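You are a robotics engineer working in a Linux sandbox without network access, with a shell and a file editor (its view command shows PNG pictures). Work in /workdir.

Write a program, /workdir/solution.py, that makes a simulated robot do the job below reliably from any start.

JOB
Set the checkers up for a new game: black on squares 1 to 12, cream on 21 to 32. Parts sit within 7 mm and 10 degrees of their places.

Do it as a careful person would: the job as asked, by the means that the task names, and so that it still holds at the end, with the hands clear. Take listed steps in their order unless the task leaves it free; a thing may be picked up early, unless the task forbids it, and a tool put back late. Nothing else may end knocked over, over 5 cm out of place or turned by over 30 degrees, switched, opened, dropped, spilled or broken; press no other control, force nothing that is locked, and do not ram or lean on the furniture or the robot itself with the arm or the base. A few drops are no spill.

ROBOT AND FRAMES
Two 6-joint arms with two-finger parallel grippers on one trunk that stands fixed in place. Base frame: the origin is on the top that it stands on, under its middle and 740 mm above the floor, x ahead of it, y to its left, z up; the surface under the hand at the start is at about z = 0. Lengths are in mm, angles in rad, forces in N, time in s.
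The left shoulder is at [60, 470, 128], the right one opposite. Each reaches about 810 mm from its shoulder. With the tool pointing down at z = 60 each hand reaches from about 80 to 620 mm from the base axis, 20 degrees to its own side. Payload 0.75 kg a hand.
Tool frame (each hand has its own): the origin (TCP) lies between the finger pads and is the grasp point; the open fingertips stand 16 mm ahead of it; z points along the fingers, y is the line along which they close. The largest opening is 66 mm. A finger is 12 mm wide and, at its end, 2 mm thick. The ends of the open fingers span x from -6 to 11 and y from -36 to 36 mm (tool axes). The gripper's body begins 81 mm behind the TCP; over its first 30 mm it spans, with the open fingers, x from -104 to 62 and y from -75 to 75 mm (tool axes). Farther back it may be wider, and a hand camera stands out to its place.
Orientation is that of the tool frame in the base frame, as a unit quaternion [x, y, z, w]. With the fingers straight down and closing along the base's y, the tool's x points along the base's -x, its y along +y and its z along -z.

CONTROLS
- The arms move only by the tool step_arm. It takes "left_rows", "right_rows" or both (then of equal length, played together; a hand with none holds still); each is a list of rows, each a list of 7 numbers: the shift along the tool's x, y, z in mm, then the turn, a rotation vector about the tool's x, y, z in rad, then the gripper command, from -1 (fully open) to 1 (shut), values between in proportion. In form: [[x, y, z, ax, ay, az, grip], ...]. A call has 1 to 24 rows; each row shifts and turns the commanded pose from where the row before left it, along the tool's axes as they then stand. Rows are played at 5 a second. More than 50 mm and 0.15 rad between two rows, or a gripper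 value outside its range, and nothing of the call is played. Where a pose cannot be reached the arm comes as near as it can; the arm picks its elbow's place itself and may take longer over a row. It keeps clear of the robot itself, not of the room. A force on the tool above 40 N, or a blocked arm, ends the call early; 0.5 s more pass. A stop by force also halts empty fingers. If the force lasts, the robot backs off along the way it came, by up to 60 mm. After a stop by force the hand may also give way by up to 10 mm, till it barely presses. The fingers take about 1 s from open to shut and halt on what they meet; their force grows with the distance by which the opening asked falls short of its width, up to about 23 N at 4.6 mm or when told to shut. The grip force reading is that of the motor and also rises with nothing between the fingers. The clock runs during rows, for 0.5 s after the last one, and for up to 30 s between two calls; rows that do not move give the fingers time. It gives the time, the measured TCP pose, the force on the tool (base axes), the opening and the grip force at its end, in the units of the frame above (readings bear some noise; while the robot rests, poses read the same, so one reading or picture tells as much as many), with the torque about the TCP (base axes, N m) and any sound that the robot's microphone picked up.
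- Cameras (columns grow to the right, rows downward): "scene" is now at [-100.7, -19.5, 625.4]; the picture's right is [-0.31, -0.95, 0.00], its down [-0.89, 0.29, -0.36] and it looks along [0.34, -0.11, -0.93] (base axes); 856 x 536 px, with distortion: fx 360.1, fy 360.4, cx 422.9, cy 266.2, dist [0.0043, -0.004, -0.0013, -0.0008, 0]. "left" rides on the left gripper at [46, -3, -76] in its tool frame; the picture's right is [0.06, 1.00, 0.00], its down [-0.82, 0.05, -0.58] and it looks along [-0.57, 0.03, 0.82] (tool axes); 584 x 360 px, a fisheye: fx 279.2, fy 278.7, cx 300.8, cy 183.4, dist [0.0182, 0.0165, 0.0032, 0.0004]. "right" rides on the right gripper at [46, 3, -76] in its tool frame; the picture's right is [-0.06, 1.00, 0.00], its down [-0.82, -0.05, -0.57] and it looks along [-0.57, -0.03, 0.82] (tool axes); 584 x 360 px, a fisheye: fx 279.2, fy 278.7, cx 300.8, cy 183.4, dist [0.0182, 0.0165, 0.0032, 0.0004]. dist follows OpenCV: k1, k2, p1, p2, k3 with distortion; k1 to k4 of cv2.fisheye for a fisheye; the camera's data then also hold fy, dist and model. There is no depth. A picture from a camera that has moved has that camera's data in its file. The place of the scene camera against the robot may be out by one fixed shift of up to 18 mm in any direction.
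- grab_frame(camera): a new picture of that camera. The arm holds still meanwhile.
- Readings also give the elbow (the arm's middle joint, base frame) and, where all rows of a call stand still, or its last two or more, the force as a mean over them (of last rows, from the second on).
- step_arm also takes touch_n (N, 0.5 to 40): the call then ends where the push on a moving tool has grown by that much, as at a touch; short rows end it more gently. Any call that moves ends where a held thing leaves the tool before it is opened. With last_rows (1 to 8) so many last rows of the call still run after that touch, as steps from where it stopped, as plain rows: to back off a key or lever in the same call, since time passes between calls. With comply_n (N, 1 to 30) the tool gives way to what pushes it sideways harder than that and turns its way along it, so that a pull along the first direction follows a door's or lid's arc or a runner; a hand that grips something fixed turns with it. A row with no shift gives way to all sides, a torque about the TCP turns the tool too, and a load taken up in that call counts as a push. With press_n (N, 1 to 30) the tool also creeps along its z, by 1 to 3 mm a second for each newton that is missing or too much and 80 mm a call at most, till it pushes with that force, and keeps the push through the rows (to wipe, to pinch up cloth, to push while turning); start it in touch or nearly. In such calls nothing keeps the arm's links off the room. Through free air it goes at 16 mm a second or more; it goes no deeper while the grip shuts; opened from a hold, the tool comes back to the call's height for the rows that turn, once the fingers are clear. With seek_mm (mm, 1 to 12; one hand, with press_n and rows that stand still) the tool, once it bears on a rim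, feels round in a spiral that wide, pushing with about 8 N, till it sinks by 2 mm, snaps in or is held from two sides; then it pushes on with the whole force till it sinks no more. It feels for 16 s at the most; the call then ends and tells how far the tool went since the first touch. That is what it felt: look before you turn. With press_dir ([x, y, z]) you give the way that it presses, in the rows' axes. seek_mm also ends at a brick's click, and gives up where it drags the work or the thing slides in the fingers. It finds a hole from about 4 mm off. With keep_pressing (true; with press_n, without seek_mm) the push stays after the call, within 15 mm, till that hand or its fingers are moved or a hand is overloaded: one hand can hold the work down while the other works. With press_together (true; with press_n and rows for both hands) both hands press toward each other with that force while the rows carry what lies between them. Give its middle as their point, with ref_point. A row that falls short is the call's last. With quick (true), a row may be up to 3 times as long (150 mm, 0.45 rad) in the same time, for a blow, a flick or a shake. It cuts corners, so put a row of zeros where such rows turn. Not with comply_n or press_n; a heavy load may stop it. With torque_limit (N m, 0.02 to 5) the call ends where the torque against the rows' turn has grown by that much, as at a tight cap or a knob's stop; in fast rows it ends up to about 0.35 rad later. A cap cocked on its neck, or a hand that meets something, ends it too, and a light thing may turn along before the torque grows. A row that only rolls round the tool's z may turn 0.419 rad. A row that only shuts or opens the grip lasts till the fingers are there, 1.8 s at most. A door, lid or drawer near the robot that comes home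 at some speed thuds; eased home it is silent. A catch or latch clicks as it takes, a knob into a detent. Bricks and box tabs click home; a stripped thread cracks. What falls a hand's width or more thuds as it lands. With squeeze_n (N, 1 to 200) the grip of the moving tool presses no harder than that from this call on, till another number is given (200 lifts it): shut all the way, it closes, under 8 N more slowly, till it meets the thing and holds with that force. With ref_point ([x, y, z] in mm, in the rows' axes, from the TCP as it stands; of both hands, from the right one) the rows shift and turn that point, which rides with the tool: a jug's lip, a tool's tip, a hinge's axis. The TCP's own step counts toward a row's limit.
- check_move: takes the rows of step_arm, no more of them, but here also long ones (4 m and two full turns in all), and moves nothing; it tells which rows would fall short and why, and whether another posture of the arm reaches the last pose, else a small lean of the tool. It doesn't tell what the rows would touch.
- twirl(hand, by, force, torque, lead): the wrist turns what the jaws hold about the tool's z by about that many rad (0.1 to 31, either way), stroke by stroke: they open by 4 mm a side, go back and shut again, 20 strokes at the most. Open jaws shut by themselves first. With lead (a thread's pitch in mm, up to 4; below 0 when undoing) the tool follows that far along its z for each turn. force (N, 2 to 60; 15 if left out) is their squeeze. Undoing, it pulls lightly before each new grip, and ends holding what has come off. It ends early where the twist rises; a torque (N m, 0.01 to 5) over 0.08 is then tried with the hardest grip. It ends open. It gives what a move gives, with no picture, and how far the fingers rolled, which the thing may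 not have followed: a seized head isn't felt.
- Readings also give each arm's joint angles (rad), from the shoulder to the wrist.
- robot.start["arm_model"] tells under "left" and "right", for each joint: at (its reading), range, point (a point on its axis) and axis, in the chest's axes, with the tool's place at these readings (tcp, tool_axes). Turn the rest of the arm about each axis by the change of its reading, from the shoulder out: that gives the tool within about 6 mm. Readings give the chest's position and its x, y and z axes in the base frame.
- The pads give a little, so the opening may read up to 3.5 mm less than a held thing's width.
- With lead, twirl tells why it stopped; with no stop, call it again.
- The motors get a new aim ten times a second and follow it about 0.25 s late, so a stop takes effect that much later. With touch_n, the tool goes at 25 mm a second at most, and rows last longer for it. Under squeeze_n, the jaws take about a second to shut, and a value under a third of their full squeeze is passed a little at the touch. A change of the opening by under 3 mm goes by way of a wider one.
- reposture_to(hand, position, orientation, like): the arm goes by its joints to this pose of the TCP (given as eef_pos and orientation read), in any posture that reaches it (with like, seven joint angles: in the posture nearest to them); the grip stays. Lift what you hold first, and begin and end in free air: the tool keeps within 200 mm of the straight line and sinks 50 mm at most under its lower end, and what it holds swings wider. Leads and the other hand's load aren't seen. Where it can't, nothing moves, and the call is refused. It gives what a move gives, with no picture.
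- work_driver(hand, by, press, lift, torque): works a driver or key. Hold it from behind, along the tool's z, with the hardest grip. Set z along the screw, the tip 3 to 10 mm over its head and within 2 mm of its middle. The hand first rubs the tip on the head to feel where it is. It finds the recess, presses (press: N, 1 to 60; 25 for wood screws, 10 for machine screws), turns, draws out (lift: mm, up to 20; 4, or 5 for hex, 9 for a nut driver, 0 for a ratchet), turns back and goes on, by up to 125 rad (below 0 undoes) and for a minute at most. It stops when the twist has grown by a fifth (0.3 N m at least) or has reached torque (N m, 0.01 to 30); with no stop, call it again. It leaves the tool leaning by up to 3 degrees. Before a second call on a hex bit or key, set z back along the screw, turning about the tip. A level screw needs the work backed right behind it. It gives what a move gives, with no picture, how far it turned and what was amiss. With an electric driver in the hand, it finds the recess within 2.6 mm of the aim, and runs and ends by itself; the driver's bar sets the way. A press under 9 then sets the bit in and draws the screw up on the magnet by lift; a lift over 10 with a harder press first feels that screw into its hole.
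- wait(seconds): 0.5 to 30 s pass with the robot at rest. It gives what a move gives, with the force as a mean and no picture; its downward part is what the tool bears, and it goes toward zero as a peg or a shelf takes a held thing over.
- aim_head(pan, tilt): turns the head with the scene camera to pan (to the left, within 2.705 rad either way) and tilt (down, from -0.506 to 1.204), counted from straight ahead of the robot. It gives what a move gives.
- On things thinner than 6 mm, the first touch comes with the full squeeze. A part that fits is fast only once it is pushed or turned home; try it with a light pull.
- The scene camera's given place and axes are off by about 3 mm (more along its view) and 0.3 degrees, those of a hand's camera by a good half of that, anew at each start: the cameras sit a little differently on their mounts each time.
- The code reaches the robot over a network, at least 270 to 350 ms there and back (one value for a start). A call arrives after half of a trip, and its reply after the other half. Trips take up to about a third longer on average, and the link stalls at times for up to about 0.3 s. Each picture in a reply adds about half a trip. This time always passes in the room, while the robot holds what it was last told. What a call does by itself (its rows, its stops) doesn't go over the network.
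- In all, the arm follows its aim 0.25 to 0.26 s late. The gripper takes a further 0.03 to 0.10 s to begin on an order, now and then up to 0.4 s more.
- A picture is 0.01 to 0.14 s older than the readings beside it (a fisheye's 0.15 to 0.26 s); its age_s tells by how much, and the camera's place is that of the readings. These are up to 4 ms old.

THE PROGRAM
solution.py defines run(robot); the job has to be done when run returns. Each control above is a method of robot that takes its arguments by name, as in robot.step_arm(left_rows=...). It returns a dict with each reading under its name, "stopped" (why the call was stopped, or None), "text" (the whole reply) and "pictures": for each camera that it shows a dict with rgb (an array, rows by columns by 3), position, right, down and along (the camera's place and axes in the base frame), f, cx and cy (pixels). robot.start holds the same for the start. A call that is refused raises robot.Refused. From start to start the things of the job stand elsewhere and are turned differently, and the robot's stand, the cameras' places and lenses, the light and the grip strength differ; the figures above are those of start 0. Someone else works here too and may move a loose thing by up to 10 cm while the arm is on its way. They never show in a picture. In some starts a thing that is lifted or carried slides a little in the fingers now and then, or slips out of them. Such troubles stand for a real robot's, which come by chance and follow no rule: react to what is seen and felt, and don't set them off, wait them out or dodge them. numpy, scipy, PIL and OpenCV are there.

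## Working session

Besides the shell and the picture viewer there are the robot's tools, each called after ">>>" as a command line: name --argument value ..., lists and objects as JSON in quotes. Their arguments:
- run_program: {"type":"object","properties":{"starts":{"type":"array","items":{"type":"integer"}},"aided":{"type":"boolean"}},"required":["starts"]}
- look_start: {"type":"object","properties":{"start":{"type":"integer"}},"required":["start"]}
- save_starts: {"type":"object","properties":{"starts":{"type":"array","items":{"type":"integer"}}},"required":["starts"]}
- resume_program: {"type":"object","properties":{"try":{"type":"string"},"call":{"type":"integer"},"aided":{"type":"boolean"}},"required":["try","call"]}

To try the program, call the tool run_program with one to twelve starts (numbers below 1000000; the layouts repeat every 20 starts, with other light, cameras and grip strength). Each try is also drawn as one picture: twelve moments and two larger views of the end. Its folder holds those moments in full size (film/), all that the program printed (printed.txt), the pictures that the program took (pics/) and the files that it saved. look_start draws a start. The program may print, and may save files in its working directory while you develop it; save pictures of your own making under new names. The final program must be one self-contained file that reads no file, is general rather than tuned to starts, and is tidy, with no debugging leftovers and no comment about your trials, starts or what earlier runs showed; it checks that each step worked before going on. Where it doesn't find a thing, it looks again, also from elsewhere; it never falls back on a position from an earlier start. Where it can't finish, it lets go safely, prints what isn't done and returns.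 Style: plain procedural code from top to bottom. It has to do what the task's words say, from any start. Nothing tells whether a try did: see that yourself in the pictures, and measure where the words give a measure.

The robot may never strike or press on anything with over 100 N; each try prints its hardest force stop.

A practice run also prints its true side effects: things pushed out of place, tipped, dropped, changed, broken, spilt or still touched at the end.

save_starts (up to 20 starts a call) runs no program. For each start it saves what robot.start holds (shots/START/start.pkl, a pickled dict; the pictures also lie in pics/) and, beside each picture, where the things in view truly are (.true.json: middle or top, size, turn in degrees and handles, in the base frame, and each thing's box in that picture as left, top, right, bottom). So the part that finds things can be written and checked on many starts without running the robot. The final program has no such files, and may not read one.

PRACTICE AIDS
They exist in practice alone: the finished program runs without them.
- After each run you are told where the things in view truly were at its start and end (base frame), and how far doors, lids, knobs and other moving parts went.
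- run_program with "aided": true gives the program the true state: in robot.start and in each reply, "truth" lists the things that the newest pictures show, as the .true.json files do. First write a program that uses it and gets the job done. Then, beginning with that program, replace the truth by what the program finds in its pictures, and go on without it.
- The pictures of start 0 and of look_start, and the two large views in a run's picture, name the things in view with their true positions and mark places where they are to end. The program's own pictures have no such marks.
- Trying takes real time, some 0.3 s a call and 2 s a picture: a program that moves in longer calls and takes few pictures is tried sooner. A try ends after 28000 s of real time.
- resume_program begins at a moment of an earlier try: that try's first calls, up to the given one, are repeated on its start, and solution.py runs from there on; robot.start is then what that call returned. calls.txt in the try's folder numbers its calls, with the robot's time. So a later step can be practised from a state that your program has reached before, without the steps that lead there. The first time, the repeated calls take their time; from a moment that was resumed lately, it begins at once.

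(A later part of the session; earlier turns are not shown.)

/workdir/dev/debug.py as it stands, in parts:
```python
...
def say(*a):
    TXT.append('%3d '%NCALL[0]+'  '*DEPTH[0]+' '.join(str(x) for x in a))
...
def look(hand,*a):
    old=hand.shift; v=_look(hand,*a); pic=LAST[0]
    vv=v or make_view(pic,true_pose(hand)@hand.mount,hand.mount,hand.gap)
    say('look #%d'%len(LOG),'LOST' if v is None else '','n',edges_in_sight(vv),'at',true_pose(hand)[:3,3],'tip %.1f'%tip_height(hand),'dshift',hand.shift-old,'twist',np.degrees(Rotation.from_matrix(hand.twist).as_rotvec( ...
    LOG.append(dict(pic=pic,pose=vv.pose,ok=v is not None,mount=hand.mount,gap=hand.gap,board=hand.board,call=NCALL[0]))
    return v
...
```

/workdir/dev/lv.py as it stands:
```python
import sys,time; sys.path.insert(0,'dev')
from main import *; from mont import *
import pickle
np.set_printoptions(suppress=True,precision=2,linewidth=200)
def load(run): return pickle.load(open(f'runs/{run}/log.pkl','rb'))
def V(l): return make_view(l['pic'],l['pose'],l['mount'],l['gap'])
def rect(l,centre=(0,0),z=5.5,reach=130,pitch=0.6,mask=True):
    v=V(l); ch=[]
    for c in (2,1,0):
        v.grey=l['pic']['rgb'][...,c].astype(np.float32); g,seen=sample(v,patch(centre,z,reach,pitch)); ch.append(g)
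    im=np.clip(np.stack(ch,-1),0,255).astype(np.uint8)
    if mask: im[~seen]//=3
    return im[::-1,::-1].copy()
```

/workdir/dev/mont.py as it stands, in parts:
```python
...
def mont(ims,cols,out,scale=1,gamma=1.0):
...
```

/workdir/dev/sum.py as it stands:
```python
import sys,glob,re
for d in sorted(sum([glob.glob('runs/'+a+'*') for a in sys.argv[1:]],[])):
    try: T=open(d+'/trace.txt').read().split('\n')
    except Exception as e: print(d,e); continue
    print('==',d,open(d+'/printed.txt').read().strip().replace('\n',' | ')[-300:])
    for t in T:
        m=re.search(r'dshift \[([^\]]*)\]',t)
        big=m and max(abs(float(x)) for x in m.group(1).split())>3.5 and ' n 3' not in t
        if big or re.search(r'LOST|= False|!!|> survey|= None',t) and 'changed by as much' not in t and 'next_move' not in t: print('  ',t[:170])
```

```bash
cd /workdir && sed -n 288,362p dev/main.py; cat dev/mont.py
```

```text
            top = points[(distance < 3) & (rings > 0.8 * strength)].mean(0)
            bright = np.percentile(blend[covered & (distance < 8)], 30) / (np.percentile(blend[covered & (distance < 30)], 85) + 1)
            men.append(SimpleNamespace(place=top - [0, 0, MAN_HEIGHT], colour="cream" if bright > 0.6 else "black", strength=strength, bright=bright))
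        rings[distance < 1.3 * MAN_RADIUS] = 0
    return men


def men_on_board(views, centre=(0, 0), reach=BOARD + 5):
    men = find_rings(views, patch(centre, MAN_HEIGHT, reach, 0.6), 0.08)
    return [man for man in men if extent(man.place) < BOARD - 3]


def men_on_table(views, centre, reach):
    men = find_rings(views, patch(centre, TABLE + MAN_HEIGHT, reach, 0.8), 0.03)
    return [man for man in men if extent(man.place) > BOARD + MAN_RADIUS / 2]


def men_round(view, place):
    """The men in one view that lie near a place, on the same level."""
    return (men_on_table if place[2] < TABLE / 2 else men_on_board)([view], place, 50)


def nearest(men, place, reach):
    man = min(men, key=lambda man: apart(man.place, place), default=None)
    return man if man is not None and apart(man.place, place) < reach else None


# ---------------------------------------------------------------- moving a hand

def tool_pose(reply, side):
    """The pinch frame in the base frame, as the motors read it."""
    tool = frame(Rotation.from_quat(reply[side + "_orientation"]).as_matrix(), reply[side + "_eef_pos"])
    return tool @ frame(np.eye(3), PINCH)


def new_hand(robot, side):
    """A hand's state: its commanded (aim) and read poses, and the error (twist, shift) of the readings."""
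    read = tool_pose(robot.start, side)
    return SimpleNamespace(
        robot=robot, side=side, aim=read, read=read, twist=np.eye(3), shift=np.zeros(3),
        shoulder=np.add(robot.start["chest position"], robot.start["arm_model"][side]["point"][1]),
        asked_gap=FULL_GAP, gap=FULL_GAP, held=None, board=None, facing=None, mount=None,
        nominal_mount=np.linalg.inv(read) @ camera_pose(robot.start["pictures"][side]))


def true_pose(hand):
    """The pinch frame in the board frame."""
    return np.linalg.inv(hand.board) @ frame(hand.twist @ hand.read[:3, :3], hand.read[:3, 3] + hand.shift)


def tip_height(hand):
    corners = [[x, y * (hand.gap / 2 + 1), 0] for x in (-PAD, PAD) for y in (-1, 1)]
    return transform(true_pose(hand), corners)[:, 2].min()


def hand_axes(hand, yaw):
    """In the board frame, the axes of a hand that points down and is turned by yaw from the robot's x."""
    return turn(yaw - yaw_of(hand.board)) @ DOWN


def aim_for(hand, place, yaw):
    pose = hand.board @ frame(hand_axes(hand, yaw), place)
    return frame(hand.twist.T @ pose[:3, :3], pose[:3, 3] - hand.shift)


def rows_to(hand, goal, stride):
    """The rows of a straight way from the hand's aim to the goal; the wrist turns through its middle position."""
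    start, goal = (pose @ frame(np.eye(3), -PINCH) for pose in (hand.aim, goal))
    middle = frame(turn((yaw_of(start[:3, :3] @ DOWN) + yaw_of(goal[:3, :3] @ DOWN)) / 2) @ DOWN, (start + goal)[:3, 3] / 2)
    poses = [start, middle, goal] if start[:3, 0] @ goal[:3, 0] < 0 else [start, goal]
    rows = []
    for a, b in zip(poses, poses[1:]):
        spin = Rotation.from_matrix(a[:3, :3].T @ b[:3, :3]).as_rotvec()
        way = (b - a)[:3, 3] @ a[:3, :3]
        n = int(max(1, np.ceil(np.linalg.norm(way) / stride), np.ceil(np.linalg.norm(spin) / 0.14)))
import sys, cv2, numpy as np
def mont(ims,cols,out,scale=1,gamma=1.0):
    ims=[cv2.resize(i,None,fx=scale,fy=scale,interpolation=cv2.INTER_CUBIC) if scale!=1 else i for i in ims]
    h=max(i.shape[0] for i in ims); w=max(i.shape[1] for i in ims)
    rows=(len(ims)+cols-1)//cols
    M=np.zeros((rows*h,cols*w,3),np.uint8)
    for k,i in enumerate(ims):
        if i.ndim==2: i=cv2.cvtColor(i,cv2.COLOR_GRAY2BGR)
        if gamma!=1: i=(255*(i/255.)**gamma).astype(np.uint8)
        M[k//cols*h:k//cols*h+i.shape[0],k%cols*w:k%cols*w+i.shape[1]]=i
    cv2.imwrite(out,M)
```

```bash
cd /workdir && python dev/sum.py 009; sed -n 1,200p runs/009_start3/trace.txt | cut -c1-190 | sed -n 30,130p
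```

```text
== runs/009_start3 The checkers are set up. | calls 332 surveys 2 picks 9 fails 0 cpu 23
     8 > survey  False
    77   look #14  n 110 at [63.7 16.  31. ] tip 30.8 dshift [ 1.6  5.5 -0.2] twist [-1.2  0.4 -1.4]
   108   look #19  n 124 at [ 43.6 -75.2  31.1] tip 31.0 dshift [1.8 6.1 0. ] twist [-1.3  1.  -0.7]
   142   look #24  n 116 at [65.1 72.9 30.8] tip 30.8 dshift [3.2 6.3 0.4] twist [-1.2  0.2 -1.2]
   172   look #29  n 147 at [-46.3  61.9  25.1] tip 24.9 dshift [-0.7 -5.7  0.1] twist [-1.2  0.1 -0.8]
   203   look #34  n 91 at [ 90.3 -66.1  31.4] tip 31.3 dshift [1.4 6.  0.4] twist [-1.2  0.6 -0.8]
   308 > survey  False
== runs/009_start5 The checkers are set up. | calls 340 surveys 2 picks 9 fails 0 cpu 23
     8 > survey  False
    79   look #14  n 104 at [63.9 20.4 30.8] tip 30.7 dshift [3.6 9.1 0.2] twist [-1.9 -1.5  1.9]
   109   look #19  n 110 at [ 36.2 -84.7  31.4] tip 31.4 dshift [-2.5 -5.4 -0.3] twist [-1.6 -1.1  2. ]
   140   look #24  n 116 at [64.5 69.7 30.8] tip 30.7 dshift [4.3 3.1 1. ] twist [-1.7 -1.7  0.6]
   232   look #39  n 142 at [-45.1 -38.5  29.7] tip 29.6 dshift [ 2.2  3.7 -0.3] twist [-1.5 -1.5  0.7]
   264   look #44  n 96 at [ 56.  -49.2  31.7] tip 31.6 dshift [-2.6 -7.1  0.3] twist [-2.  -1.3  0.7]
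   316 > survey  False
 33   > descend  [-13.9  16.7   0. ] 8.50 0.00
 34     drive [  0.6   5.5 -14.4] -> at [-11.8  17.1  14.8] tip 14.5 lag [ 2.1 -5.8 -2.5] tilt [ 0.3 -0.9] gap 37.8 
 35     drive [-2.  -0.4 -4.2] -> at [-11.7  20.2  13.6] tip 13.4 lag [ 4.2 -2.3  0.5] tilt [ 0.7 -0.4] gap 37.8 
 36     drive [-2.1 -3.5 -3.4] -> at [-13.8  16.9   8.3] tip 8.0 lag [ 4.3 -2.1 -1.4] tilt [ 0.6 -0.6] gap 37.8 
 36   < descend  = True
 36   > sight_man  c(-13.9,16.7,0|0.75,1.31)
 37     look #8  n 155 at [-14.3  17.2   8.3] tip 8.0 dshift [-0.3  0.2 -0.1] twist [-1.2  0.3 -1. ]
 37      men_round view [-13.9  16.7   0. ] = [c(-41.2,-10.7,0|0.80,1.12) c(-14.0,16.6,0|0.73,0.96)]
 37      as_expected [c(-41.2,-10.7,0|0.80,1.12) c(-14.0,16.6,0|0.73,0.96)] [-14.   16.6   0. ] = True
 37   < sight_man  = True
 37   > descend  [-14.   16.6   0. ] 1.30 0.00
 38     drive [ 0.3 -0.6 -4.7] -> at [-14.1  17.5   6.4] tip 6.3 lag [ 4.  -1.2  1.5] tilt [ 0.8 -0.1] gap 37.8 
 39     drive [ 0.1 -0.8 -3.5] -> at [-14.5  16.5   2.5] tip 2.3 lag [ 3.5 -1.3  1. ] tilt [ 0.8 -0.3] gap 37.8 
 40     drive [ 0.  0. -1.] -> at [-14.6  16.2   2. ] tip 1.8 lag [ 3.4 -1.6  1.6] tilt [ 0.8 -0.3] gap 37.8 
 40   < descend  = True
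 41   drive [0.4 0.8 3. ] -> at [-14.5  16.9   1.4] tip 1.3 lag [ 3.1 -1.7 -2.1] tilt [ 0.9 -0. ] gap 37.8 
 42   drive [0. 0. 0.] -> at [-15.4  16.    1.5] tip 1.4 lag [ 2.2 -2.5 -1.9] tilt [ 0.6 -0.3] gap 19.6 
 43   drive [ 2.5  4.7 20.1] -> at [-13.8  19.8  15.5] tip 15.1 lag [ 1.3 -3.5 -8. ] tilt [1.6 1.7] gap 19.6 
 44   drive [0.  0.  8.4] -> at [-14.9  18.   21.7] tip 21.3 lag [  0.2  -5.3 -10.3] tilt [1.5 1.5] gap 19.6 
 44 < pick_up  = True
 44 > put_down  [-41.6  41.6   0. ]
 45    choose_yaw  [-41.6  41.6   0. ] = 0.00
 46   drive [-6.5 18.3  0. ] -> at [-19.4  37.9  28.5] tip 28.4 lag [ 2.2 -3.7 -3.5] tilt [ 0.4 -0.2] gap 19.6 
 47   look #9  n 139 at [-20.1  37.9  28.3] tip 28.2 dshift [-0.2 -0.2  0.5] twist [-1.2  0.3 -1.1]
 47    men_round view [-41.6  41.6   0. ] = [c(-41.9,-8.5,0|0.36,1.32)]
 47    as_expected [c(-41.9,-8.5,0|0.36,1.32)] [-41.6  41.6   0. ] = True
 47    held_offset  view = [-1.9  0.1 -0. ]
 48   drive [-21.7   0.   -0.5] -> at [-39.7  39.7  23.8] tip 23.6 lag [ 3.8 -1.8 -8.2] tilt [ 0.1 -1.1] gap 19.6 
 48   > descend  [-43.5  41.5   0. ] 8.50 0.00
 49     drive [ -3.8   1.8 -10.6] -> at [-44.   43.2  20.7] tip 20.6 lag [ 3.3 -0.1 -0.7] tilt [ 0.5 -0.3] gap 19.6 
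 50     drive [ 0.5 -1.7 -8.5] -> at [-44.1  42.5  13.4] tip 13.3 lag [2.8 0.9 0.4] tilt [0.6 0.1] gap 19.6 
 51     drive [ 0.5 -1.  -3.4] -> at [-44.   42.4  10.1] tip 10.0 lag [2.3 1.8 0.5] tilt [0.8 0.1] gap 19.6 
 52     drive [ 0.4 -0.9 -1.5] -> at [-44.1  41.6   8.8] tip 8.7 lag [1.8 1.9 0.7] tilt [0.6 0.1] gap 19.6 
 52   < descend  = True
 53   look #10  n 136 at [-44.3  41.5   8.6] tip 8.5 dshift [-0.2 -0.3 -0.3] twist [-1.1  0.2 -1. ]
 53    held_offset  view = [-1.5 -0.1 -0. ]
 53   > descend  [-43.1  41.7   0. ] 1.77 0.00
 54     drive [ 1.2  0.2 -4.7] -> at [-41.9  40.3   3.8] tip 3.8 lag [3.  0.7 0.8] tilt [ 0.7 -0.1] gap 19.6 
 55     drive [ 0.   0.  -1.5] -> at [-42.   39.4   1.9] tip 1.8 lag [ 2.9 -0.2  0.4] tilt [ 0.5 -0.4] gap 19.6 
 55   < descend  = True
 56   drive [0.3 0.8 3. ] -> at [-41.7  39.9   1.8] tip 1.7 lag [ 2.8 -0.6 -2.7] tilt [ 0.6 -0.3] gap 19.6 
 57   drive [0. 0. 0.] -> at [-42.   39.2   1.1] tip 1.0 lag [ 2.5 -1.3 -3.4] tilt [ 0.6 -0.2] gap 37.5 
 58   drive [ 2.   4.7 20.1] -> at [-40.4  43.   16.9] tip 16.2 lag [ 2.2 -2.2 -7.8] tilt [1.6 1.7] gap 37.5 
 59   drive [0.  0.  7.3] -> at [-41.8  40.   21.8] tip 21.2 lag [  0.7  -5.2 -10.2] tilt [1.4 1.4] gap 37.5 
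 59   > sight_man  c(-41.6,41.6,0|0.75,1.31)
 60     look #11  n 185 at [-41.8  40.5  21.8] tip 21.1 dshift [-0.  0. -0.] twist [-1.1  0.2 -1. ]
 60      men_round view [-41.6  41.6   0. ] = [c(-70.1,16.9,0|0.79,1.15) c(-40.1,40.3,0|0.72,1.24) b(8.5,41.6,0|0.29,0.22)]
 60      as_expected [c(-70.1,16.9,0|0.79,1.15) c(-40.1,40.3,0|0.72,1.24) b(8.5,41.6,0|0.29,0.22)] [-40.1  40.3   0. ] = True
 60   < sight_man  = True
 60 < put_down  = True
 60  next_move  = [b(12.9,41.1,0|0.71,0.34) [41.6 13.9  0. ]]
 60 > pick_up  b(12.9,41.1,0|0.71,0.34)
 61    choose_yaw  [12.9 41.1  0. ] = 0.00
 62   drive [55.5 -4.1  0. ] -> at [14.1 38.5 29.6] tip 29.4 lag [ 1.2 -2.6 -2.4] tilt [ 0.5 -0.5] gap 37.5 
 62   > sight_man  b(12.9,41.1,0|0.71,0.34)
 63     look #12  n 149 at [13.8 39.1 29.6] tip 29.4 dshift [-0.1  0.6  0. ] twist [-1.2  0.4 -1.1]
 63      men_round view [12.9 41.1  0. ] = [b(12.8,40.8,0|0.74,0.25) c(-11.2,72.0,0|0.71,1.29)]
 63      as_expected [b(12.8,40.8,0|0.74,0.25) c(-11.2,72.0,0|0.71,1.29)] [12.8 40.8  0. ] = True
 63   < sight_man  = True
 63   > descend  [12.8 40.8  0. ] 8.50 0.00
 64     drive [ -1.    1.7 -14.6] -> at [15.6 42.5 18.5] tip 18.3 lag [ 3.8 -0.8  1.1] tilt [ 0.5 -0.4] gap 37.5 
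 65     drive [-2.8 -1.8 -6.9] -> at [13.4 40.9 11.9] tip 11.8 lag [ 4.5 -0.7  1.4] tilt [ 0.5 -0.3] gap 37.5 
 66     drive [-0.6 -0.1 -2.3] -> at [12.6 40.6 10. ] tip 9.9 lag [ 4.3 -0.9  1.8] tilt [ 0.5 -0.3] gap 37.5 
 67     drive [ 0.2  0.2 -1.4] -> at [12.7 40.8  8.2] tip 8.1 lag [ 4.2 -0.8  1.3] tilt [ 0.5 -0.3] gap 37.5 
 67   < descend  = True
 67   > sight_man  b(12.8,40.8,0|0.71,0.34)
 68     look #13  n 130 at [12.2 40.9  7.9] tip 7.8 dshift [-0.3 -0.  -0.1] twist [-1.1  0.5 -1.1]
 68      men_round view [12.8 40.8  0. ] = [c(-11.4,72.0,0|0.70,1.08) b(12.5,41.1,0|0.66,0.19)]
 68      as_expected [c(-11.4,72.0,0|0.70,1.08) b(12.5,41.1,0|0.66,0.19)] [12.5 41.1  0. ] = True
 68   < sight_man  = True
 68   > descend  [12.5 41.1  0. ] 1.30 0.00
 69     drive [ 0.3  0.1 -4.5] -> at [12.5 40.8  3.8] tip 3.7 lag [ 4.  -0.9  1.6] tilt [ 0.5 -0.2] gap 37.5 
 70     drive [ 0.   0.  -1.6] -> at [12.1 40.4  2.1] tip 1.9 lag [ 3.6 -1.3  1.5] tilt [ 0.3 -0.5] gap 37.5 
 70   < descend  = True
 71   drive [0.4 0.7 3. ] -> at [12.  40.4  1.9] tip 1.7 lag [ 3.1 -2.  -1.7] tilt [ 0.3 -0.5] gap 37.5 
 72   drive [0. 0. 0.] -> at [13.2 41.2  1.8] tip 1.7 lag [ 4.3 -1.3 -1.8] tilt [ 0.6 -0.2] gap 19.7 
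 73   drive [ 2.4  4.2 20.1] -> at [14.  44.3 16.6] tip 16.2 lag [ 2.7 -2.3 -7.1] tilt [1.6 1.5] gap 19.7 
 74   drive [0.  0.  8.3] -> at [12.8 42.  21.7] tip 21.4 lag [  1.4  -4.7 -10.3] tilt [1.5 1.3] gap 19.7 
 74 < pick_up  = True
 74 > put_down  [41.6 13.9  0. ]
 75    choose_yaw  [41.6 13.9  0. ] = 0.00
 76   drive [ 50.3 -32.7   0. ] -> at [62.2 10.4 31. ] tip 30.8 lag [ 0.6 -3.4 -1. ] tilt [ 0.5 -0.5] gap 19.8 
 77   look #14  n 110 at [63.7 16.  31. ] tip 30.8 dshift [ 1.6  5.5 -0.2] twist [-1.2  0.4 -1.4]
 77    men_round view [41.6 13.9  0. ] = [c(42.1,-36.2,0|0.37,1.39)]
 77    as_expected [c(42.1,-36.2,0|0.37,1.39)] [41.6 13.9  0. ] = True
 77    held_offset  view = [ 0.  -0.4 -0. ]
 78   drive [-21.6  -5.1   0.2] -> at [44.3 12.5 26.6] tip 26.4 lag [ 2.7 -1.8 -5.4] tilt [-0.1 -1.1] gap 19.8 
 78   > descend  [41.6 14.3  0. ] 8.50 0.00
 79     drive [ -2.7   1.8 -12.5] -> at [42.3 15.9 22. ] tip 22.0 lag [ 3.4 -0.1  2.6] tilt [ 0.6 -0.2] gap 19.8 
 80     drive [-0.7 -1.7 -9.4] -> at [41.7 15.1 12.9] tip 12.9 lag [3.5 0.8 2.9] tilt [ 0.6 -0.1] gap 19.8 
 81     drive [-0.1 -0.9 -3.1] -> at [40.8 14.  10.1] tip 10.0 lag [2.7 0.5 3.1] tilt [ 0.6 -0.3] gap 19.8 
 82     drive [ 0.8  0.3 -1.5] -> at [41.3 14.4  7.5] tip 7.4 lag [2.4 0.6 2. ] tilt [ 0.6 -0.3] gap 19.8 
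 82   < descend  = True
 83   look #15  n 102 at [41.  14.5  7.8] tip 7.7 dshift [ 0.2 -0.1  0.1] twist [-1.1  0.4 -1.3]
 83    held_offset  view = [-0.4 -0.2 -0. ]
 83   > descend  [41.2 14.1  0. ] 2.07 0.00
 84     drive [ 0.2 -0.4 -4. ] -> at [41.7 14.9  3.1] tip 3.1 lag [2.4 1.6 1.5] tilt [ 0.7 -0.2] gap 19.8 
 85     drive [ 0.  0. -1.] -> at [41.6 14.5  2.6] tip 2.6 lag [2.3 1.2 2. ] tilt [ 0.7 -0.2] gap 19.8 
 85   < descend  = True
 86   drive [0.5 0.7 3. ] -> at [41.5 14.3  2.4] tip 2.4 lag [ 1.7  0.3 -1.2] tilt [ 0.7 -0.2] gap 19.8 
 87   drive [0. 0. 0.] -> at [41.6 14.1  2.3] tip 2.2 lag [ 1.8  0.1 -1.3] tilt [ 0.7 -0.2] gap 37.5 
```

```bash
cd /workdir && sed -n 362,392p dev/main.py; cat runs/009_start3/calls.txt | sed -n 60,80p | cut -c1-260; ls runs/009_start3 runs/009_start3/film
```

```text
        n = int(max(1, np.ceil(np.linalg.norm(way) / stride), np.ceil(np.linalg.norm(spin) / 0.14)))
        rows += [[*(way @ Rotation.from_rotvec(spin * i / n).as_matrix() / n), *(spin / n)] for i in range(n)]
    return rows


def with_grip(hand, rows):
    return [[*map(float, row), 1 - 2 * hand.asked_gap / FULL_GAP] for row in rows]


def within_reach(hand, goal):
    rows = with_grip(hand, rows_to(hand, goal, 50))[:24]
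    return hand.side + " hand would fall short" not in hand.robot.check_move(**{hand.side + "_rows": rows})


def drive(hand, goal, stride=30, **options):
    """Move the hand's aim to the goal; False if the move was stopped on the way."""
    rows = with_grip(hand, rows_to(hand, goal, stride) + [np.zeros(6)])
    for i in range(0, len(rows), 24):
        reply = hand.robot.step_arm(**{hand.side + "_rows": rows[i:i + 24]}, **options)
        hand.read, hand.gap = tool_pose(reply, hand.side), reply[hand.side + "_finger_gap"]
        if reply["stopped"]:
            hand.aim = hand.read
            return False
    hand.aim = goal
    return True


def nudge(hand, step, stride=5, **options):
    """Shift the hand's aim by a step in the board frame."""
    return drive(hand, frame(hand.aim[:3, :3], hand.aim[:3, 3] + hand.board[:3, :3] @ step), stride, **options)

60 75.8 s grab_frame
61 76.5 s check_move
62 78.0 s step_arm
63 78.4 s grab_frame
64 80.4 s step_arm
65 81.8 s step_arm
66 83.1 s step_arm
67 84.3 s step_arm
68 84.7 s grab_frame
69 86.3 s step_arm
70 87.6 s step_arm
71 89.1 s step_arm
72 90.8 s step_arm
73 92.4 s step_arm
74 93.7 s step_arm
75 94.1 s check_move
76 95.6 s step_arm
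77 96.0 s grab_frame
78 97.5 s step_arm
79 99.2 s step_arm
80 100.7 s step_arm
runs/009_start3:
calls.txt
film
film.png
log.pkl
pics
printed.txt
solution.py
trace.txt

runs/009_start3/film:
00_0s.png
01_17s.png
02_45s.png
03_68s.png
04_93s.png
05_119s.png
06_144s.png
07_180s.png
08_224s.png
09_278s.png
10_348s.png
11_430s.png
```

```bash
cd /workdir && cat > dev/exp3.py <<'EOF'

# extra looks round the grip
_sg=set_gap; _su=swing_up; _ns=next_move; NM=[0]
def set_gap(hand,gap):
    r=_sg(hand,gap)
    if hand.facing is not None: say('after set_gap',gap); look(hand,20)
    return r
def swing_up(hand,h):
    if h<5: say('before swing'); look(hand,20)
    r=_su(hand,h)
    say('after swing',h); look(hand,20)
    return r
def next_move(hand,men):
    NM[0]+=1
    if NM[0]>5: raise RuntimeError('enough')
    return _ns(hand,men)
EOF
cat dev/main.py dev/debug.py dev/exp3.py > solution.py
```

```text
(no output)
```

>>> run_program --starts '[3]'

```text
start 3: the program ran to its end; ended at 264 s after 222 calls; force stops 0; side effects: none; picture: runs/010_start3/film.png
truly, at the start (base frame, mm): checker middle [351.0, -262.0, 21.0], turned 4.0 degrees; checker middle [351.0, -206.0, 21.0], turned -68.0 degrees; checker middle [351.0, -151.0, 21.0], turned -33.0 degrees; checker middle [351.0, -95.0, 21.0], turned -170.0 degrees; checker middle [323.0, -179.0, 21.0], turned -28.0 degrees; checker middle [323.0, -123.0, 21.0], turned 18.0 degrees; checker middle [324.0, -68.0, 21.0], turned 91.0 degrees; checker middle [156.0, -234.0, 21.0], turned 104.0 degrees; checker middle [157.0, -179.0, 21.0], turned -132.0 degrees; checker middle [158.0, -123.0, 21.0], turned -86.0 degrees; checker middle [158.0, -68.0, 21.0], turned -5.0 degrees; checker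 middle [184.0, -262.0, 21.0], turned -61.0 degrees; checker middle [184.0, -151.0, 21.0], turned -107.0 degrees; checker middle [212.0, -179.0, 21.0], turned -17.0 degrees; checker middle [214.0, -68.0, 21.0], turned -79.0 degrees; checker middle [270.0, -234.0, 21.0], turned -128.0 degrees
truly, at the end (base frame, mm): checker middle [345.0, -274.0, 21.0], turned 4.0 degrees; checker middle [347.0, -163.0, 21.0], turned -33.0 degrees; checker middle [347.0, -108.0, 21.0], turned -171.0 degrees; checker middle [319.0, -135.0, 21.0], turned 17.0 degrees; checker middle [320.0, -80.0, 21.0], turned 91.0 degrees; checker middle [151.0, -245.0, 21.0], turned 103.0 degrees; checker middle [153.0, -189.0, 21.0], turned -132.0 degrees; checker middle [154.0, -134.0, 21.0], turned -86.0 degrees; checker middle [154.0, -78.0, 21.0], turned -6.0 degrees; checker middle [178.0, -273.0, 21.0], turned -62.0 degrees; checker middle [179.0, -162.0, 21.0], turned -107.0 degrees; checker middle [208.0, -190.0, 21.0], turned -17.0 degrees; checker middle [210.0, -79.0, 21.0], turned -80.0 degrees; checker middle [262.0, -193.0, 21.0], turned 179.0 degrees; checker middle [208.0, -246.0, 21.0], turned 161.0 degrees; checker middle [291.0, -165.0, 21.0], turned 118.0 degrees
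Traceback (most recent call last):
  File "solution.py", line 797, in run
    try: _run(Spy(robot))
         ~~~~^^^^^^^^^^^^
  File "solution.py", line 730, in run
    undone = set_up(hand) if calibrate(hand) else "the hand's camera does not show the fingers"
             ~~~~~~^^^^^^
  File "solution.py", line 710, in set_up
    move = next_move(hand, men)
  File "solution.py", line 816, in next_move
    if NM[0]>5: raise RuntimeError('enough')
                ^^^^^^^^^^^^^^^^^^^^^^^^^^^^
RuntimeError: enough

calls 222 surveys 1 picks 5 fails 0 cpu 20
```

```bash
cd /workdir && grep -E "look #|after|before|pick_up|put_down" runs/010_start3/trace.txt | cut -c1-150 | sed -n 8,200p | grep -B3 -A1 -E "dshift \[ *-?[0-9.]+ +-?[2-9]\."
```

```text
 42   after swing 3
 43   look #10  n 151 at [-15.3  16.8   0.3] tip 0.2 dshift [-0.   0.  -0.1] twist [-1.1  0.3 -1. ]
 44   after set_gap 0
 45   look #11  n 110 at [-15.9  25.8   0.5] tip 0.4 dshift [-0.3  8.1  0. ] twist [-1.1  0.4 -1.4]
 46   after swing 20
--
 80   after swing 3
 81   look #23  n 110 at [ 15.4 -66.9   1.1] tip 0.9 dshift [ 0.2 -0.3  0. ] twist [-1.   0.7 -1.4]
 82   after set_gap 0
 83   look #24  n 90 at [ 18.2 -62.    1.2] tip 1.1 dshift [3.  4.7 0.2] twist [-1.   0.6 -1.1]
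 84   after swing 20
--
119   after swing 3
120   look #36  n 131 at [11.8 41.3  1.4] tip 1.2 dshift [ 0.  0. -0.] twist [-1.2  0.4 -1.1]
121   after set_gap 0
122   look #37  n 103 at [14.3 46.9  1.2] tip 1.1 dshift [2.5 5.5 0. ] twist [-1.2  0.3 -1.3]
123   after swing 20
--
158   after swing 3
159   look #49  n 151 at [15.5 99.7  0.2] tip -0.0 dshift [ 0.2 -0.3  0.1] twist [-1.7 -0.1 -1.2]
160   after set_gap 0
161   look #50  n 82 at [ 15.  102.5   0.4] tip 0.2 dshift [-0.1  2.1  0.2] twist [-1.6 -0.2 -1.3]
162   after swing 20
--
196   after swing 3
197   look #62  n 138 at [-12.8  71.7   0.2] tip 0.0 dshift [-0.2 -0.1 -0.2] twist [-1.3  0.2 -1.3]
198   after set_gap 0
199   look #63  n 112 at [-13.5  66.3   0.3] tip 0.2 dshift [-1.2 -5.2  0.1] twist [-1.2  0.2 -1. ]
200   after swing 20
--
215   after swing 3
216   look #68  n 115 at [-72.2  70.3   0.4] tip 0.3 dshift [ 0.2 -0.2 -0.1] twist [-1.1  0.1 -1. ]
217   after set_gap 38.0
218   look #69  n 156 at [-72.   66.6   0.7] tip 0.6 dshift [-0.1 -3.5  0.1] twist [-1.   0.1 -0.5]
219   after swing 20
```

```bash
cd /workdir && grep -E -B5 -A2 "after set_gap" runs/010_start3/trace.txt | grep -vE "before|after sw" | cut -c1-150
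```

```text
 41   look #9  n 151 at [-15.3  16.9   0.9] tip 0.7 dshift [ 0.2  0.  -0.1] twist [-1.1  0.3 -1. ]
 42   drive [0.4 0.8 3. ] -> at [-14.8  16.6   0.5] tip 0.4 lag [ 2.2 -1.8 -2.2] tilt [ 0.7 -0.2] gap 38.0 
 43   look #10  n 151 at [-15.3  16.8   0.3] tip 0.2 dshift [-0.   0.  -0.1] twist [-1.1  0.3 -1. ]
 44   drive [0. 0. 0.] -> at [-15.3  17.7   0.6] tip 0.5 lag [ 1.7 -0.7 -2.1] tilt [0.8 0.1] gap 19.8 
 44   after set_gap 0
 45   look #11  n 110 at [-15.9  25.8   0.5] tip 0.4 dshift [-0.3  8.1  0. ] twist [-1.1  0.4 -1.4]
 46   drive [ 2.5  4.7 20.2] -> at [-14.9  27.9  14.3] tip 13.8 lag [-0.1 -3.4 -8.5] tilt [1.6 1.7] gap 19.8 
--
 60   look #15  n 130 at [-44.5  40.7   1.6] tip 1.5 dshift [-0.   0.7 -0.2] twist [-1.   0.2 -1.4]
 61   drive [0.3 0.8 3. ] -> at [-44.2  39.6   1.5] tip 1.4 lag [ 1.9 -2.6 -2.6] tilt [ 0.7 -0.2] gap 19.8 
 62   look #16  n 130 at [-44.4  39.6   1.2] tip 1.1 dshift [ 0.1 -0.2  0.1] twist [-1.1  0.1 -1.5]
 63   drive [0. 0. 0.] -> at [-44.   39.5   1.5] tip 1.3 lag [ 2.  -2.5 -2.7] tilt [ 0.8 -0.3] gap 37.8 
 63   after set_gap 38.0
 64   look #17  n 175 at [-44.3  39.7   1.1] tip 1.0 dshift [-0.1 -0.  -0. ] twist [-1.   0.2 -1.5]
 65   drive [ 2.   4.9 20.1] -> at [-42.7  42.8  16. ] tip 15.3 lag [ 1.3 -4.  -8.3] tilt [1.7 1.7] gap 37.8 
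--
 79   look #22  n 111 at [ 14.8 -66.1   1.2] tip 1.1 dshift [ 0.   0.2 -0.1] twist [-0.9  0.6 -1.4]
 80   drive [0.7 0.8 3. ] -> at [ 15.6 -67.    1. ] tip 0.9 lag [ 2.5 -1.8 -1.3] tilt [ 0.6 -0.4] gap 37.8 
 81   look #23  n 110 at [ 15.4 -66.9   1.1] tip 0.9 dshift [ 0.2 -0.3  0. ] twist [-1.   0.7 -1.4]
 82   drive [0. 0. 0.] -> at [ 15.5 -66.8   1.1] tip 1.0 lag [ 2.2 -1.2 -1.3] tilt [ 0.5 -0.2] gap 19.6 
 82   after set_gap 0
 83   look #24  n 90 at [ 18.2 -62.    1.2] tip 1.1 dshift [3.  4.7 0.2] twist [-1.   0.6 -1.1]
 84   drive [ 4.2  4.8 20.2] -> at [ 21.6 -58.   19.6] tip 19.0 lag [ 1.1 -1.9 -3.1] tilt [2.7 2.2] gap 19.6 
--
 98   look #28  n 86 at [ 42.5 -98.2   1.4] tip 1.3 dshift [ 0.3 -0.1  0.1] twist [-1.2  1.3 -0.9]
 99   drive [0.8 0.7 3. ] -> at [ 42.4 -97.5   1.2] tip 1.1 lag [ 1.8 -0.2 -1.2] tilt [ 0.4 -0.2] gap 19.6 
100   look #29  n 86 at [ 42.4 -98.5   1.3] tip 1.2 dshift [ 0.1 -0.1  0.1] twist [-1.2  1.3 -0.9]
101   drive [0. 0. 0.] -> at [ 43.  -97.7   1.2] tip 1.0 lag [ 2.3 -0.2 -1.3] tilt [ 0.7 -0.1] gap 37.7 
101   after set_gap 38.0
102   look #30  n 152 at [ 42.7 -99.1   1.6] tip 1.3 dshift [-0.1 -0.5  0.4] twist [-1.3  1.  -0.9]
103   drive [ 4.9  4.2 20.2] -> at [ 46.9 -95.1  20. ] tip 18.6 lag [ 1.3 -1.3 -3.1] tilt [3.4 2. ] gap 37.7 
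--
118   look #35  n 131 at [12.  41.5  1.7] tip 1.6 dshift [ 0.1 -0.3  0.1] twist [-1.2  0.4 -1.1]
119   drive [0.4 0.7 3. ] -> at [12.2 41.1  1.6] tip 1.5 lag [ 2.6 -2.  -2. ] tilt [ 0.7 -0.2] gap 37.7 
120   look #36  n 131 at [11.8 41.3  1.4] tip 1.2 dshift [ 0.  0. -0.] twist [-1.2  0.4 -1.1]
121   drive [0. 0. 0.] -> at [12.1 41.2  1.4] tip 1.3 lag [ 2.5 -1.8 -2.2] tilt [ 0.8 -0.2] gap 19.9 
121   after set_gap 0
122   look #37  n 103 at [14.3 46.9  1.2] tip 1.1 dshift [2.5 5.5 0. ] twist [-1.2  0.3 -1.3]
123   drive [ 2.5  4.3 20.1] -> at [15.7 49.8 15.1] tip 14.6 lag [ 1.  -3.  -8.6] tilt [1.7 1.6] gap 19.9 
--
138   look #41  n 95 at [40.  15.1  1.9] tip 1.8 dshift [-0.2  0.5 -0.2] twist [-1.1  0.4 -1.3]
139   drive [0.5 0.7 3. ] -> at [40.3 14.8  1.4] tip 1.4 lag [ 1.9 -0.3 -1.5] tilt [ 0.6 -0.1] gap 19.9 
140   look #42  n 96 at [39.9 14.7  1.5] tip 1.5 dshift [-0.  -0.  -0.1] twist [-1.1  0.5 -1.3]
141   drive [0. 0. 0.] -> at [40.2 14.6  1.2] tip 1.1 lag [ 1.8 -0.5 -1.6] tilt [ 0.5 -0.1] gap 37.6 
141   after set_gap 38.0
142   look #43  n 115 at [39.8 14.6  1.4] tip 1.3 dshift [-0.   0.1  0. ] twist [-1.1  0.4 -1.3]
143   drive [ 3.1  4.2 20.1] -> at [42.3 17.5 15.6] tip 15.0 lag [ 0.9 -1.8 -7.3] tilt [2.  1.5] gap 37.6 
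--
157   look #48  n 151 at [ 16.  100.6   0.5] tip 0.3 dshift [-0.2  0.1 -0.3] twist [-1.6 -0.2 -1.3]
158   drive [0.3 0.7 3. ] -> at [14.9 99.8  0.3] tip 0.1 lag [ 3.6 -2.2 -3.3] tilt [ 0.4 -0.6] gap 37.6 
159   look #49  n 151 at [15.5 99.7  0.2] tip -0.0 dshift [ 0.2 -0.3  0.1] twist [-1.7 -0.1 -1.2]
160   drive [0. 0. 0.] -> at [14.7 99.9  0.2] tip 0.1 lag [ 3.2 -1.8 -3.5] tilt [ 0.4 -0.4] gap 19.5 
160   after set_gap 0
161   look #50  n 82 at [ 15.  102.5   0.4] tip 0.2 dshift [-0.1  2.1  0.2] twist [-1.6 -0.2 -1.3]
162   drive [ 2.   3.9 20.1] -> at [ 15.6 104.4  11.9] tip 11.6 lag [  2.2  -3.3 -12.1] tilt [1.3 0.9] gap 19.5 
--
176   look #54  n 95 at [40.8 69.4  1.6] tip 1.5 dshift [ 0.   0.1 -0.1] twist [-1.1  0.2 -1.3]
177   drive [0.4 0.7 3. ] -> at [40.  68.1  1.3] tip 1.1 lag [ 1.9 -3.3 -2.3] tilt [ 0.4 -0.5] gap 19.5 
178   look #55  n 93 at [39.9 68.1  1.3] tip 1.2 dshift [ 0.2 -0.   0.1] twist [-1.1  0.2 -1.3]
179   drive [0. 0. 0.] -> at [40.  68.4  1.4] tip 1.2 lag [ 1.8 -3.  -2.2] tilt [ 0.3 -0.4] gap 37.4 
179   after set_gap 38.0
180   look #56  n 111 at [39.8 68.4  1.4] tip 1.3 dshift [-0.  0.  0.] twist [-1.   0.2 -1.3]
181   drive [ 2.4  3.9 20.1] -> at [41.7 70.6 11.3] tip 10.9 lag [  1.1  -4.7 -12.4] tilt [1.3 0.8] gap 37.4 
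--
195   look #61  n 139 at [-12.4  72.6   1.8] tip 1.6 dshift [ 0.1 -0.   0. ] twist [-1.2  0.2 -1.3]
196   drive [0.3 0.7 3. ] -> at [-12.6  71.6   0.3] tip 0.1 lag [ 2.6 -1.5 -4.4] tilt [ 0.6 -0.4] gap 37.4 
197   look #62  n 138 at [-12.8  71.7   0.2] tip 0.0 dshift [-0.2 -0.1 -0.2] twist [-1.3  0.2 -1.3]
198   drive [0. 0. 0.] -> at [-12.3  71.4   0.1] tip 0.0 lag [ 3.1 -1.7 -4.4] tilt [ 0.7 -0.3] gap 19.7 
198   after set_gap 0
199   look #63  n 112 at [-13.5  66.3   0.3] tip 0.2 dshift [-1.2 -5.2  0.1] twist [-1.2  0.2 -1. ]
200   drive [ 2.1  4.4 20.1] -> at [-12.5  68.6  13.9] tip 13.6 lag [  2.   -3.7 -10.8] tilt [1.5 1.2] gap 19.7 
--
214   look #67  n 117 at [-71.5  69.8   0.8] tip 0.6 dshift [-0.3  0.2 -0.2] twist [-1.1 -0.  -1. ]
215   drive [0.2 0.8 3. ] -> at [-72.   69.9   0.5] tip 0.3 lag [ 3.2 -2.2 -4.4] tilt [ 0.6 -0.3] gap 19.7 
216   look #68  n 115 at [-72.2  70.3   0.4] tip 0.3 dshift [ 0.2 -0.2 -0.1] twist [-1.1  0.1 -1. ]
217   drive [0. 0. 0.] -> at [-71.5  69.7   0.4] tip 0.3 lag [ 3.6 -2.2 -4.3] tilt [ 0.6 -0.3] gap 37.2 
217   after set_gap 38.0
218   look #69  n 156 at [-72.   66.6   0.7] tip 0.6 dshift [-0.1 -3.5  0.1] twist [-1.   0.1 -0.5]
219   drive [ 1.5  4.9 20.1] -> at [-70.9  69.2  15.4] tip 14.7 lag [ 2.8 -4.  -9.6] tilt [1.1 1.7] gap 37.6 
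```

```bash
cd /workdir && (cat dev/main.py dev/debug.py dev/exp3.py; echo "TIP_HEIGHT=3.0") > solution.py
```

```text
(no output)
```

>>> run_program --starts '[3]'

```text
start 3: the program ran to its end; ended at 264 s after 222 calls; force stops 0; side effects: none; picture: runs/011_start3/film.png
truly, at the start (base frame, mm): checker middle [351.0, -262.0, 21.0], turned 4.0 degrees; checker middle [351.0, -206.0, 21.0], turned -68.0 degrees; checker middle [351.0, -151.0, 21.0], turned -33.0 degrees; checker middle [351.0, -95.0, 21.0], turned -170.0 degrees; checker middle [323.0, -179.0, 21.0], turned -28.0 degrees; checker middle [323.0, -123.0, 21.0], turned 18.0 degrees; checker middle [324.0, -68.0, 21.0], turned 91.0 degrees; checker middle [156.0, -234.0, 21.0], turned 104.0 degrees; checker middle [157.0, -179.0, 21.0], turned -132.0 degrees; checker middle [158.0, -123.0, 21.0], turned -86.0 degrees; checker middle [158.0, -68.0, 21.0], turned -5.0 degrees; checker middle [184.0, -262.0, 21.0], turned -61.0 degrees; checker middle [184.0, -151.0, 21.0], turned -107.0 degrees; checker middle [212.0, -179.0, 21.0], turned -17.0 degrees; checker middle [214.0, -68.0, 21.0], turned -79.0 degrees; checker middle [270.0, -234.0, 21.0], turned -128.0 degrees
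truly, at the end (base frame, mm): checker middle [350.0, -264.0, 21.0], turned 5.0 degrees; checker middle [350.0, -153.0, 21.0], turned -32.0 degrees; checker middle [349.0, -98.0, 21.0], turned -169.0 degrees; checker middle [321.0, -126.0, 21.0], turned 18.0 degrees; checker middle [321.0, -70.0, 21.0], turned 92.0 degrees; checker middle [155.0, -238.0, 21.0], turned 104.0 degrees; checker middle [156.0, -183.0, 21.0], turned -131.0 degrees; checker middle [156.0, -128.0, 21.0], turned -85.0 degrees; checker middle [155.0, -72.0, 21.0], turned -5.0 degrees; checker middle [183.0, -266.0, 21.0], turned -61.0 degrees; checker middle [182.0, -155.0, 21.0], turned -106.0 degrees; checker middle [211.0, -182.0, 21.0], turned -16.0 degrees; checker middle [211.0, -72.0, 21.0], turned -78.0 degrees; checker middle [265.0, -184.0, 21.0], turned -179.0 degrees; checker middle [212.0, -238.0, 21.0], turned 162.0 degrees; checker middle [294.0, -156.0, 21.0], turned 119.0 degrees
Traceback (most recent call last):
  File "solution.py", line 797, in run
    try: _run(Spy(robot))
         ~~~~^^^^^^^^^^^^
  File "solution.py", line 730, in run
    undone = set_up(hand) if calibrate(hand) else "the hand's camera does not show the fingers"
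             ~~~~~~^^^^^^
  File "solution.py", line 710, in set_up
    move = next_move(hand, men)
  File "solution.py", line 816, in next_move
    if NM[0]>5: raise RuntimeError('enough')
                ^^^^^^^^^^^^^^^^^^^^^^^^^^^^
RuntimeError: enough

calls 222 surveys 1 picks 5 fails 0 cpu 21
```

```bash
cd /workdir && grep -E -B2 -A4 "after set_gap" runs/011_start3/trace.txt | grep -vE "before|after sw|after set" | cut -c1-150; grep held_off runs/011_start3/trace.txt
```

```text
 43   look #10  n 152 at [-15.5  16.8   2.4] tip 2.3 dshift [0.1 0.  0. ] twist [-1.1  0.4 -1. ]
 44   drive [0. 0. 0.] -> at [-15.3  16.6   2.4] tip 2.3 lag [ 3.  -2.2 -1.9] tilt [ 0.6 -0.2] gap 19.6 
 45   look #11  n 116 at [-15.5  16.7   2.4] tip 2.3 dshift [ 0.1 -0.2 -0. ] twist [-1.1  0.4 -1. ]
 46   drive [ 2.5  4.7 20.1] -> at [-13.9  20.   16.4] tip 16.0 lag [ 1.9 -3.2 -8. ] tilt [1.6 1.6] gap 19.6 
 47   look #12  n 127 at [-14.1  20.2  16.3] tip 15.9 dshift [-0.3  0.1 -0.3] twist [-1.1  0.4 -1. ]
--
 63   look #16  n 129 at [-42.6  40.2   2.7] tip 2.5 dshift [-0.2 -0.1  0. ] twist [-1.1  0.2 -1.1]
 64   drive [0. 0. 0.] -> at [-42.2  40.3   2.7] tip 2.5 lag [ 2.1 -0.8 -2.1] tilt [ 0.8 -0.3] gap 37.5 
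 65   look #17  n 173 at [-42.4  40.5   2.6] tip 2.4 dshift [-0. -0. -0.] twist [-1.1  0.2 -1.1]
 66   drive [ 2.   4.7 20.1] -> at [-41.   43.8  17.5] tip 16.8 lag [ 1.4 -2.  -7.4] tilt [1.6 1.8] gap 37.5 
 67   look #18  n 183 at [-41.1  44.   17.2] tip 16.4 dshift [ 0.3 -0.  -0.2] twist [-1.1  0.2 -1.1]
--
 82   look #23  n 130 at [12.  42.1  3.2] tip 3.1 dshift [ 0.   0.1 -0.1] twist [-1.1  0.5 -1.2]
 83   drive [0. 0. 0.] -> at [12.3 40.9  3.2] tip 3.1 lag [ 2.7 -1.  -1.6] tilt [ 0.6 -0.4] gap 19.5 
 84   look #24  n 106 at [12.9 38.2  3.2] tip 3.1 dshift [ 1.  -2.9  0. ] twist [-1.1  0.5 -1.3]
 85   drive [ 2.4  4.2 20.1] -> at [14.8 41.5 17.4] tip 17.0 lag [ 1.8 -1.6 -7.6] tilt [1.6 1.5] gap 19.5 
 86   look #25  n 119 at [14.4 41.7 17.2] tip 16.8 dshift [ 0.  -0.2 -0.1] twist [-1.1  0.4 -1.4]
--
100   look #29  n 101 at [39.8 14.1  3.7] tip 3.6 dshift [ 0.  -0.1  0. ] twist [-1.1  0.4 -1.3]
101   drive [0. 0. 0.] -> at [39.9 13.9  3.6] tip 3.4 lag [ 2.2 -0.  -1.1] tilt [ 0.8 -0.2] gap 38.4 
102   look #30  n 117 at [39.8 14.1  3.6] tip 3.5 dshift [-0.  -0.  -0.1] twist [-1.1  0.4 -1.3]
103   drive [ 2.8  4.  20.1] -> at [41.6 16.2 17.2] tip 16.6 lag [ 1.  -1.7 -7.5] tilt [1.7 1.3] gap 38.4 
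104   look #31  n 121 at [41.2 16.1 17.1] tip 16.5 dshift [-0.1 -0.  -0.2] twist [-1.1  0.5 -1.3]
--
120   look #36  n 115 at [ 15.4 -66.6   3. ] tip 3.0 dshift [0. 0. 0.] twist [-0.9  0.6 -1.2]
121   drive [0. 0. 0.] -> at [ 15.5 -66.5   2.6] tip 2.5 lag [ 2.8 -0.3 -1.1] tilt [ 0.7 -0. ] gap 19.8 
122   look #37  n 92 at [ 15.1 -66.1   2.7] tip 2.6 dshift [0.1 0.3 0.2] twist [-0.9  0.6 -1.2]
123   drive [ 3.9  4.7 20.2] -> at [ 18.2 -62.   20.4] tip 19.7 lag [ 1.5 -0.9 -3.7] tilt [2.8 2.2] gap 19.8 
124   look #38  n 112 at [ 17.7 -62.1  20.2] tip 19.6 dshift [-0.1 -0.  -0.4] twist [-1.   0.7 -1.1]
--
139   look #42  n 87 at [ 40.9 -96.9   2.3] tip 2.1 dshift [ 0.1 -0.2  0.2] twist [-1.3  1.2 -1. ]
140   drive [0. 0. 0.] -> at [ 41.3 -96.3   2.5] tip 2.2 lag [3.2 0.5 0.2] tilt [0.7 0.1] gap 37.7 
141   look #43  n 152 at [ 40.9 -97.4   2.8] tip 2.4 dshift [-0.  -0.4  0.4] twist [-1.3  0.9 -1. ]
142   drive [ 4.6  4.3 20.2] -> at [ 45.  -93.4  19.5] tip 18.2 lag [ 2.3 -0.4 -3.4] tilt [3.2 2. ] gap 37.7 
143   look #44  n 161 at [ 44.6 -93.8  19. ] tip 17.7 dshift [-0.1  0.3 -0.5] twist [-1.3  1.  -1. ]
--
158   look #49  n 155 at [16.4 99.3  1.2] tip 0.8 dshift [ 0.1 -0.6 -0.6] twist [-2.  -0.4 -1.2]
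159   drive [0. 0. 0.] -> at [15.6 98.8  1.1] tip 0.8 lag [ 3.9 -0.3 -2.4] tilt [ 1.2 -0.4] gap 19.5 
160   look #50  n 81 at [15.6 99.3  2.1] tip 1.9 dshift [-0.7  0.4  1.2] twist [-1.7 -0.2 -1. ]
161   drive [ 1.8  3.8 20.1] -> at [ 15.6 101.3  14.2] tip 13.8 lag [  2.8  -1.9 -10.6] tilt [1.5 1. ] gap 19.5 
162   look #51  n 82 at [ 16.6 101.3  14.2] tip 13.8 dshift [ 0.2 -0.2 -0.2] twist [-1.5 -0.1 -1.1]
--
178   look #55  n 97 at [41.7 69.   2.6] tip 2.5 dshift [-0.   0.   0.1] twist [-1.2  0.2 -1.1]
179   drive [0. 0. 0.] -> at [41.7 68.6  2.6] tip 2.4 lag [ 2.3 -1.1 -1.1] tilt [ 0.4 -0.5] gap 37.6 
180   look #56  n 113 at [41.7 68.9  2.7] tip 2.5 dshift [-0.  -0.   0.1] twist [-1.1  0.1 -1.1]
181   drive [ 2.3  3.8 20.1] -> at [43.8 70.7 12.8] tip 12.5 lag [  2.1  -2.6 -11.1] tilt [1.4 0.6] gap 37.6 
182   look #57  n 118 at [43.6 70.8 12.8] tip 12.4 dshift [ 0.1  0.1 -0.1] twist [-1.   0.3 -1.1]
--
198   look #62  n 140 at [-13.4  71.1   1.4] tip 1.2 dshift [-0.  -0.  -0.1] twist [-1.3  0.2 -1.1]
199   drive [0. 0. 0.] -> at [-13.   70.9   1.3] tip 1.2 lag [ 3.1 -1.  -2.1] tilt [ 0.6 -0.4] gap 19.6 
200   look #63  n 109 at [-11.4  77.9   1.4] tip 1.3 dshift [2.  6.9 0.2] twist [-1.2  0.2 -1.7]
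201   drive [ 1.9  4.2 20.1] -> at [-10.2  80.2  14.5] tip 14.1 lag [ 2.  -2.7 -9.3] tilt [1.3 1. ] gap 19.6 
202   look #64  n 118 at [-10.2  80.2  14.2] tip 13.9 dshift [ 0.2 -0.2 -0.2] twist [-1.3  0.3 -1.7]
--
216   look #68  n 117 at [-71.6  69.    2.1] tip 1.9 dshift [ 0.   0.3 -0. ] twist [-1.1  0.  -1.7]
217   drive [0. 0. 0.] -> at [-71.3  69.1   2. ] tip 1.8 lag [ 2.8 -1.5 -2.5] tilt [ 0.6 -0.5] gap 37.5 
218   look #69  n 157 at [-71.4  68.8   2. ] tip 1.8 dshift [ 0.2 -0.1  0.1] twist [-1.1  0.1 -1.7]
219   drive [ 1.4  4.8 20.1] -> at [-70.   71.6  15.6] tip 15.0 lag [ 2.4 -3.6 -9.1] tilt [1.2 1.3] gap 37.5 
220   look #70  n 164 at [-70.3  71.5  15.7] tip 15.2 dshift [ 0.  -0.2  0.1] twist [-1.1  0.1 -1.8]
 51    held_offset  view = [-1.5  0.2 -0. ]
 57    held_offset  view = [-1.  -0.1 -0. ]
 90    held_offset  view = [-1.  -0.1 -0. ]
 96    held_offset  view = [-1.2 -0.1 -0. ]
128    held_offset  view = [-0.2 -0.2 -0. ]
134    held_offset  view = [-0.3 -0.2 -0. ]
166    held_offset  view = [ 0.7 -0.5 -0. ]
173    held_offset  view = [ 0.4 -0.4 -0. ]
206    held_offset  view = [-2.4  0.2 -0. ]
211    held_offset  view = [-1.7 -0.  -0. ]
```

```bash
cd /workdir && cat > dev/t15.py <<'EOF'
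exec(open('dev/lv.py').read())
L=load('011_start3')
ims=[L[i]['pic']['rgb'][...,::-1] for i in (23,24,62,63)]
mont(ims,2,'pics/m.png',1.5)
EOF
python dev/t15.py
```

```text
(no output)
```

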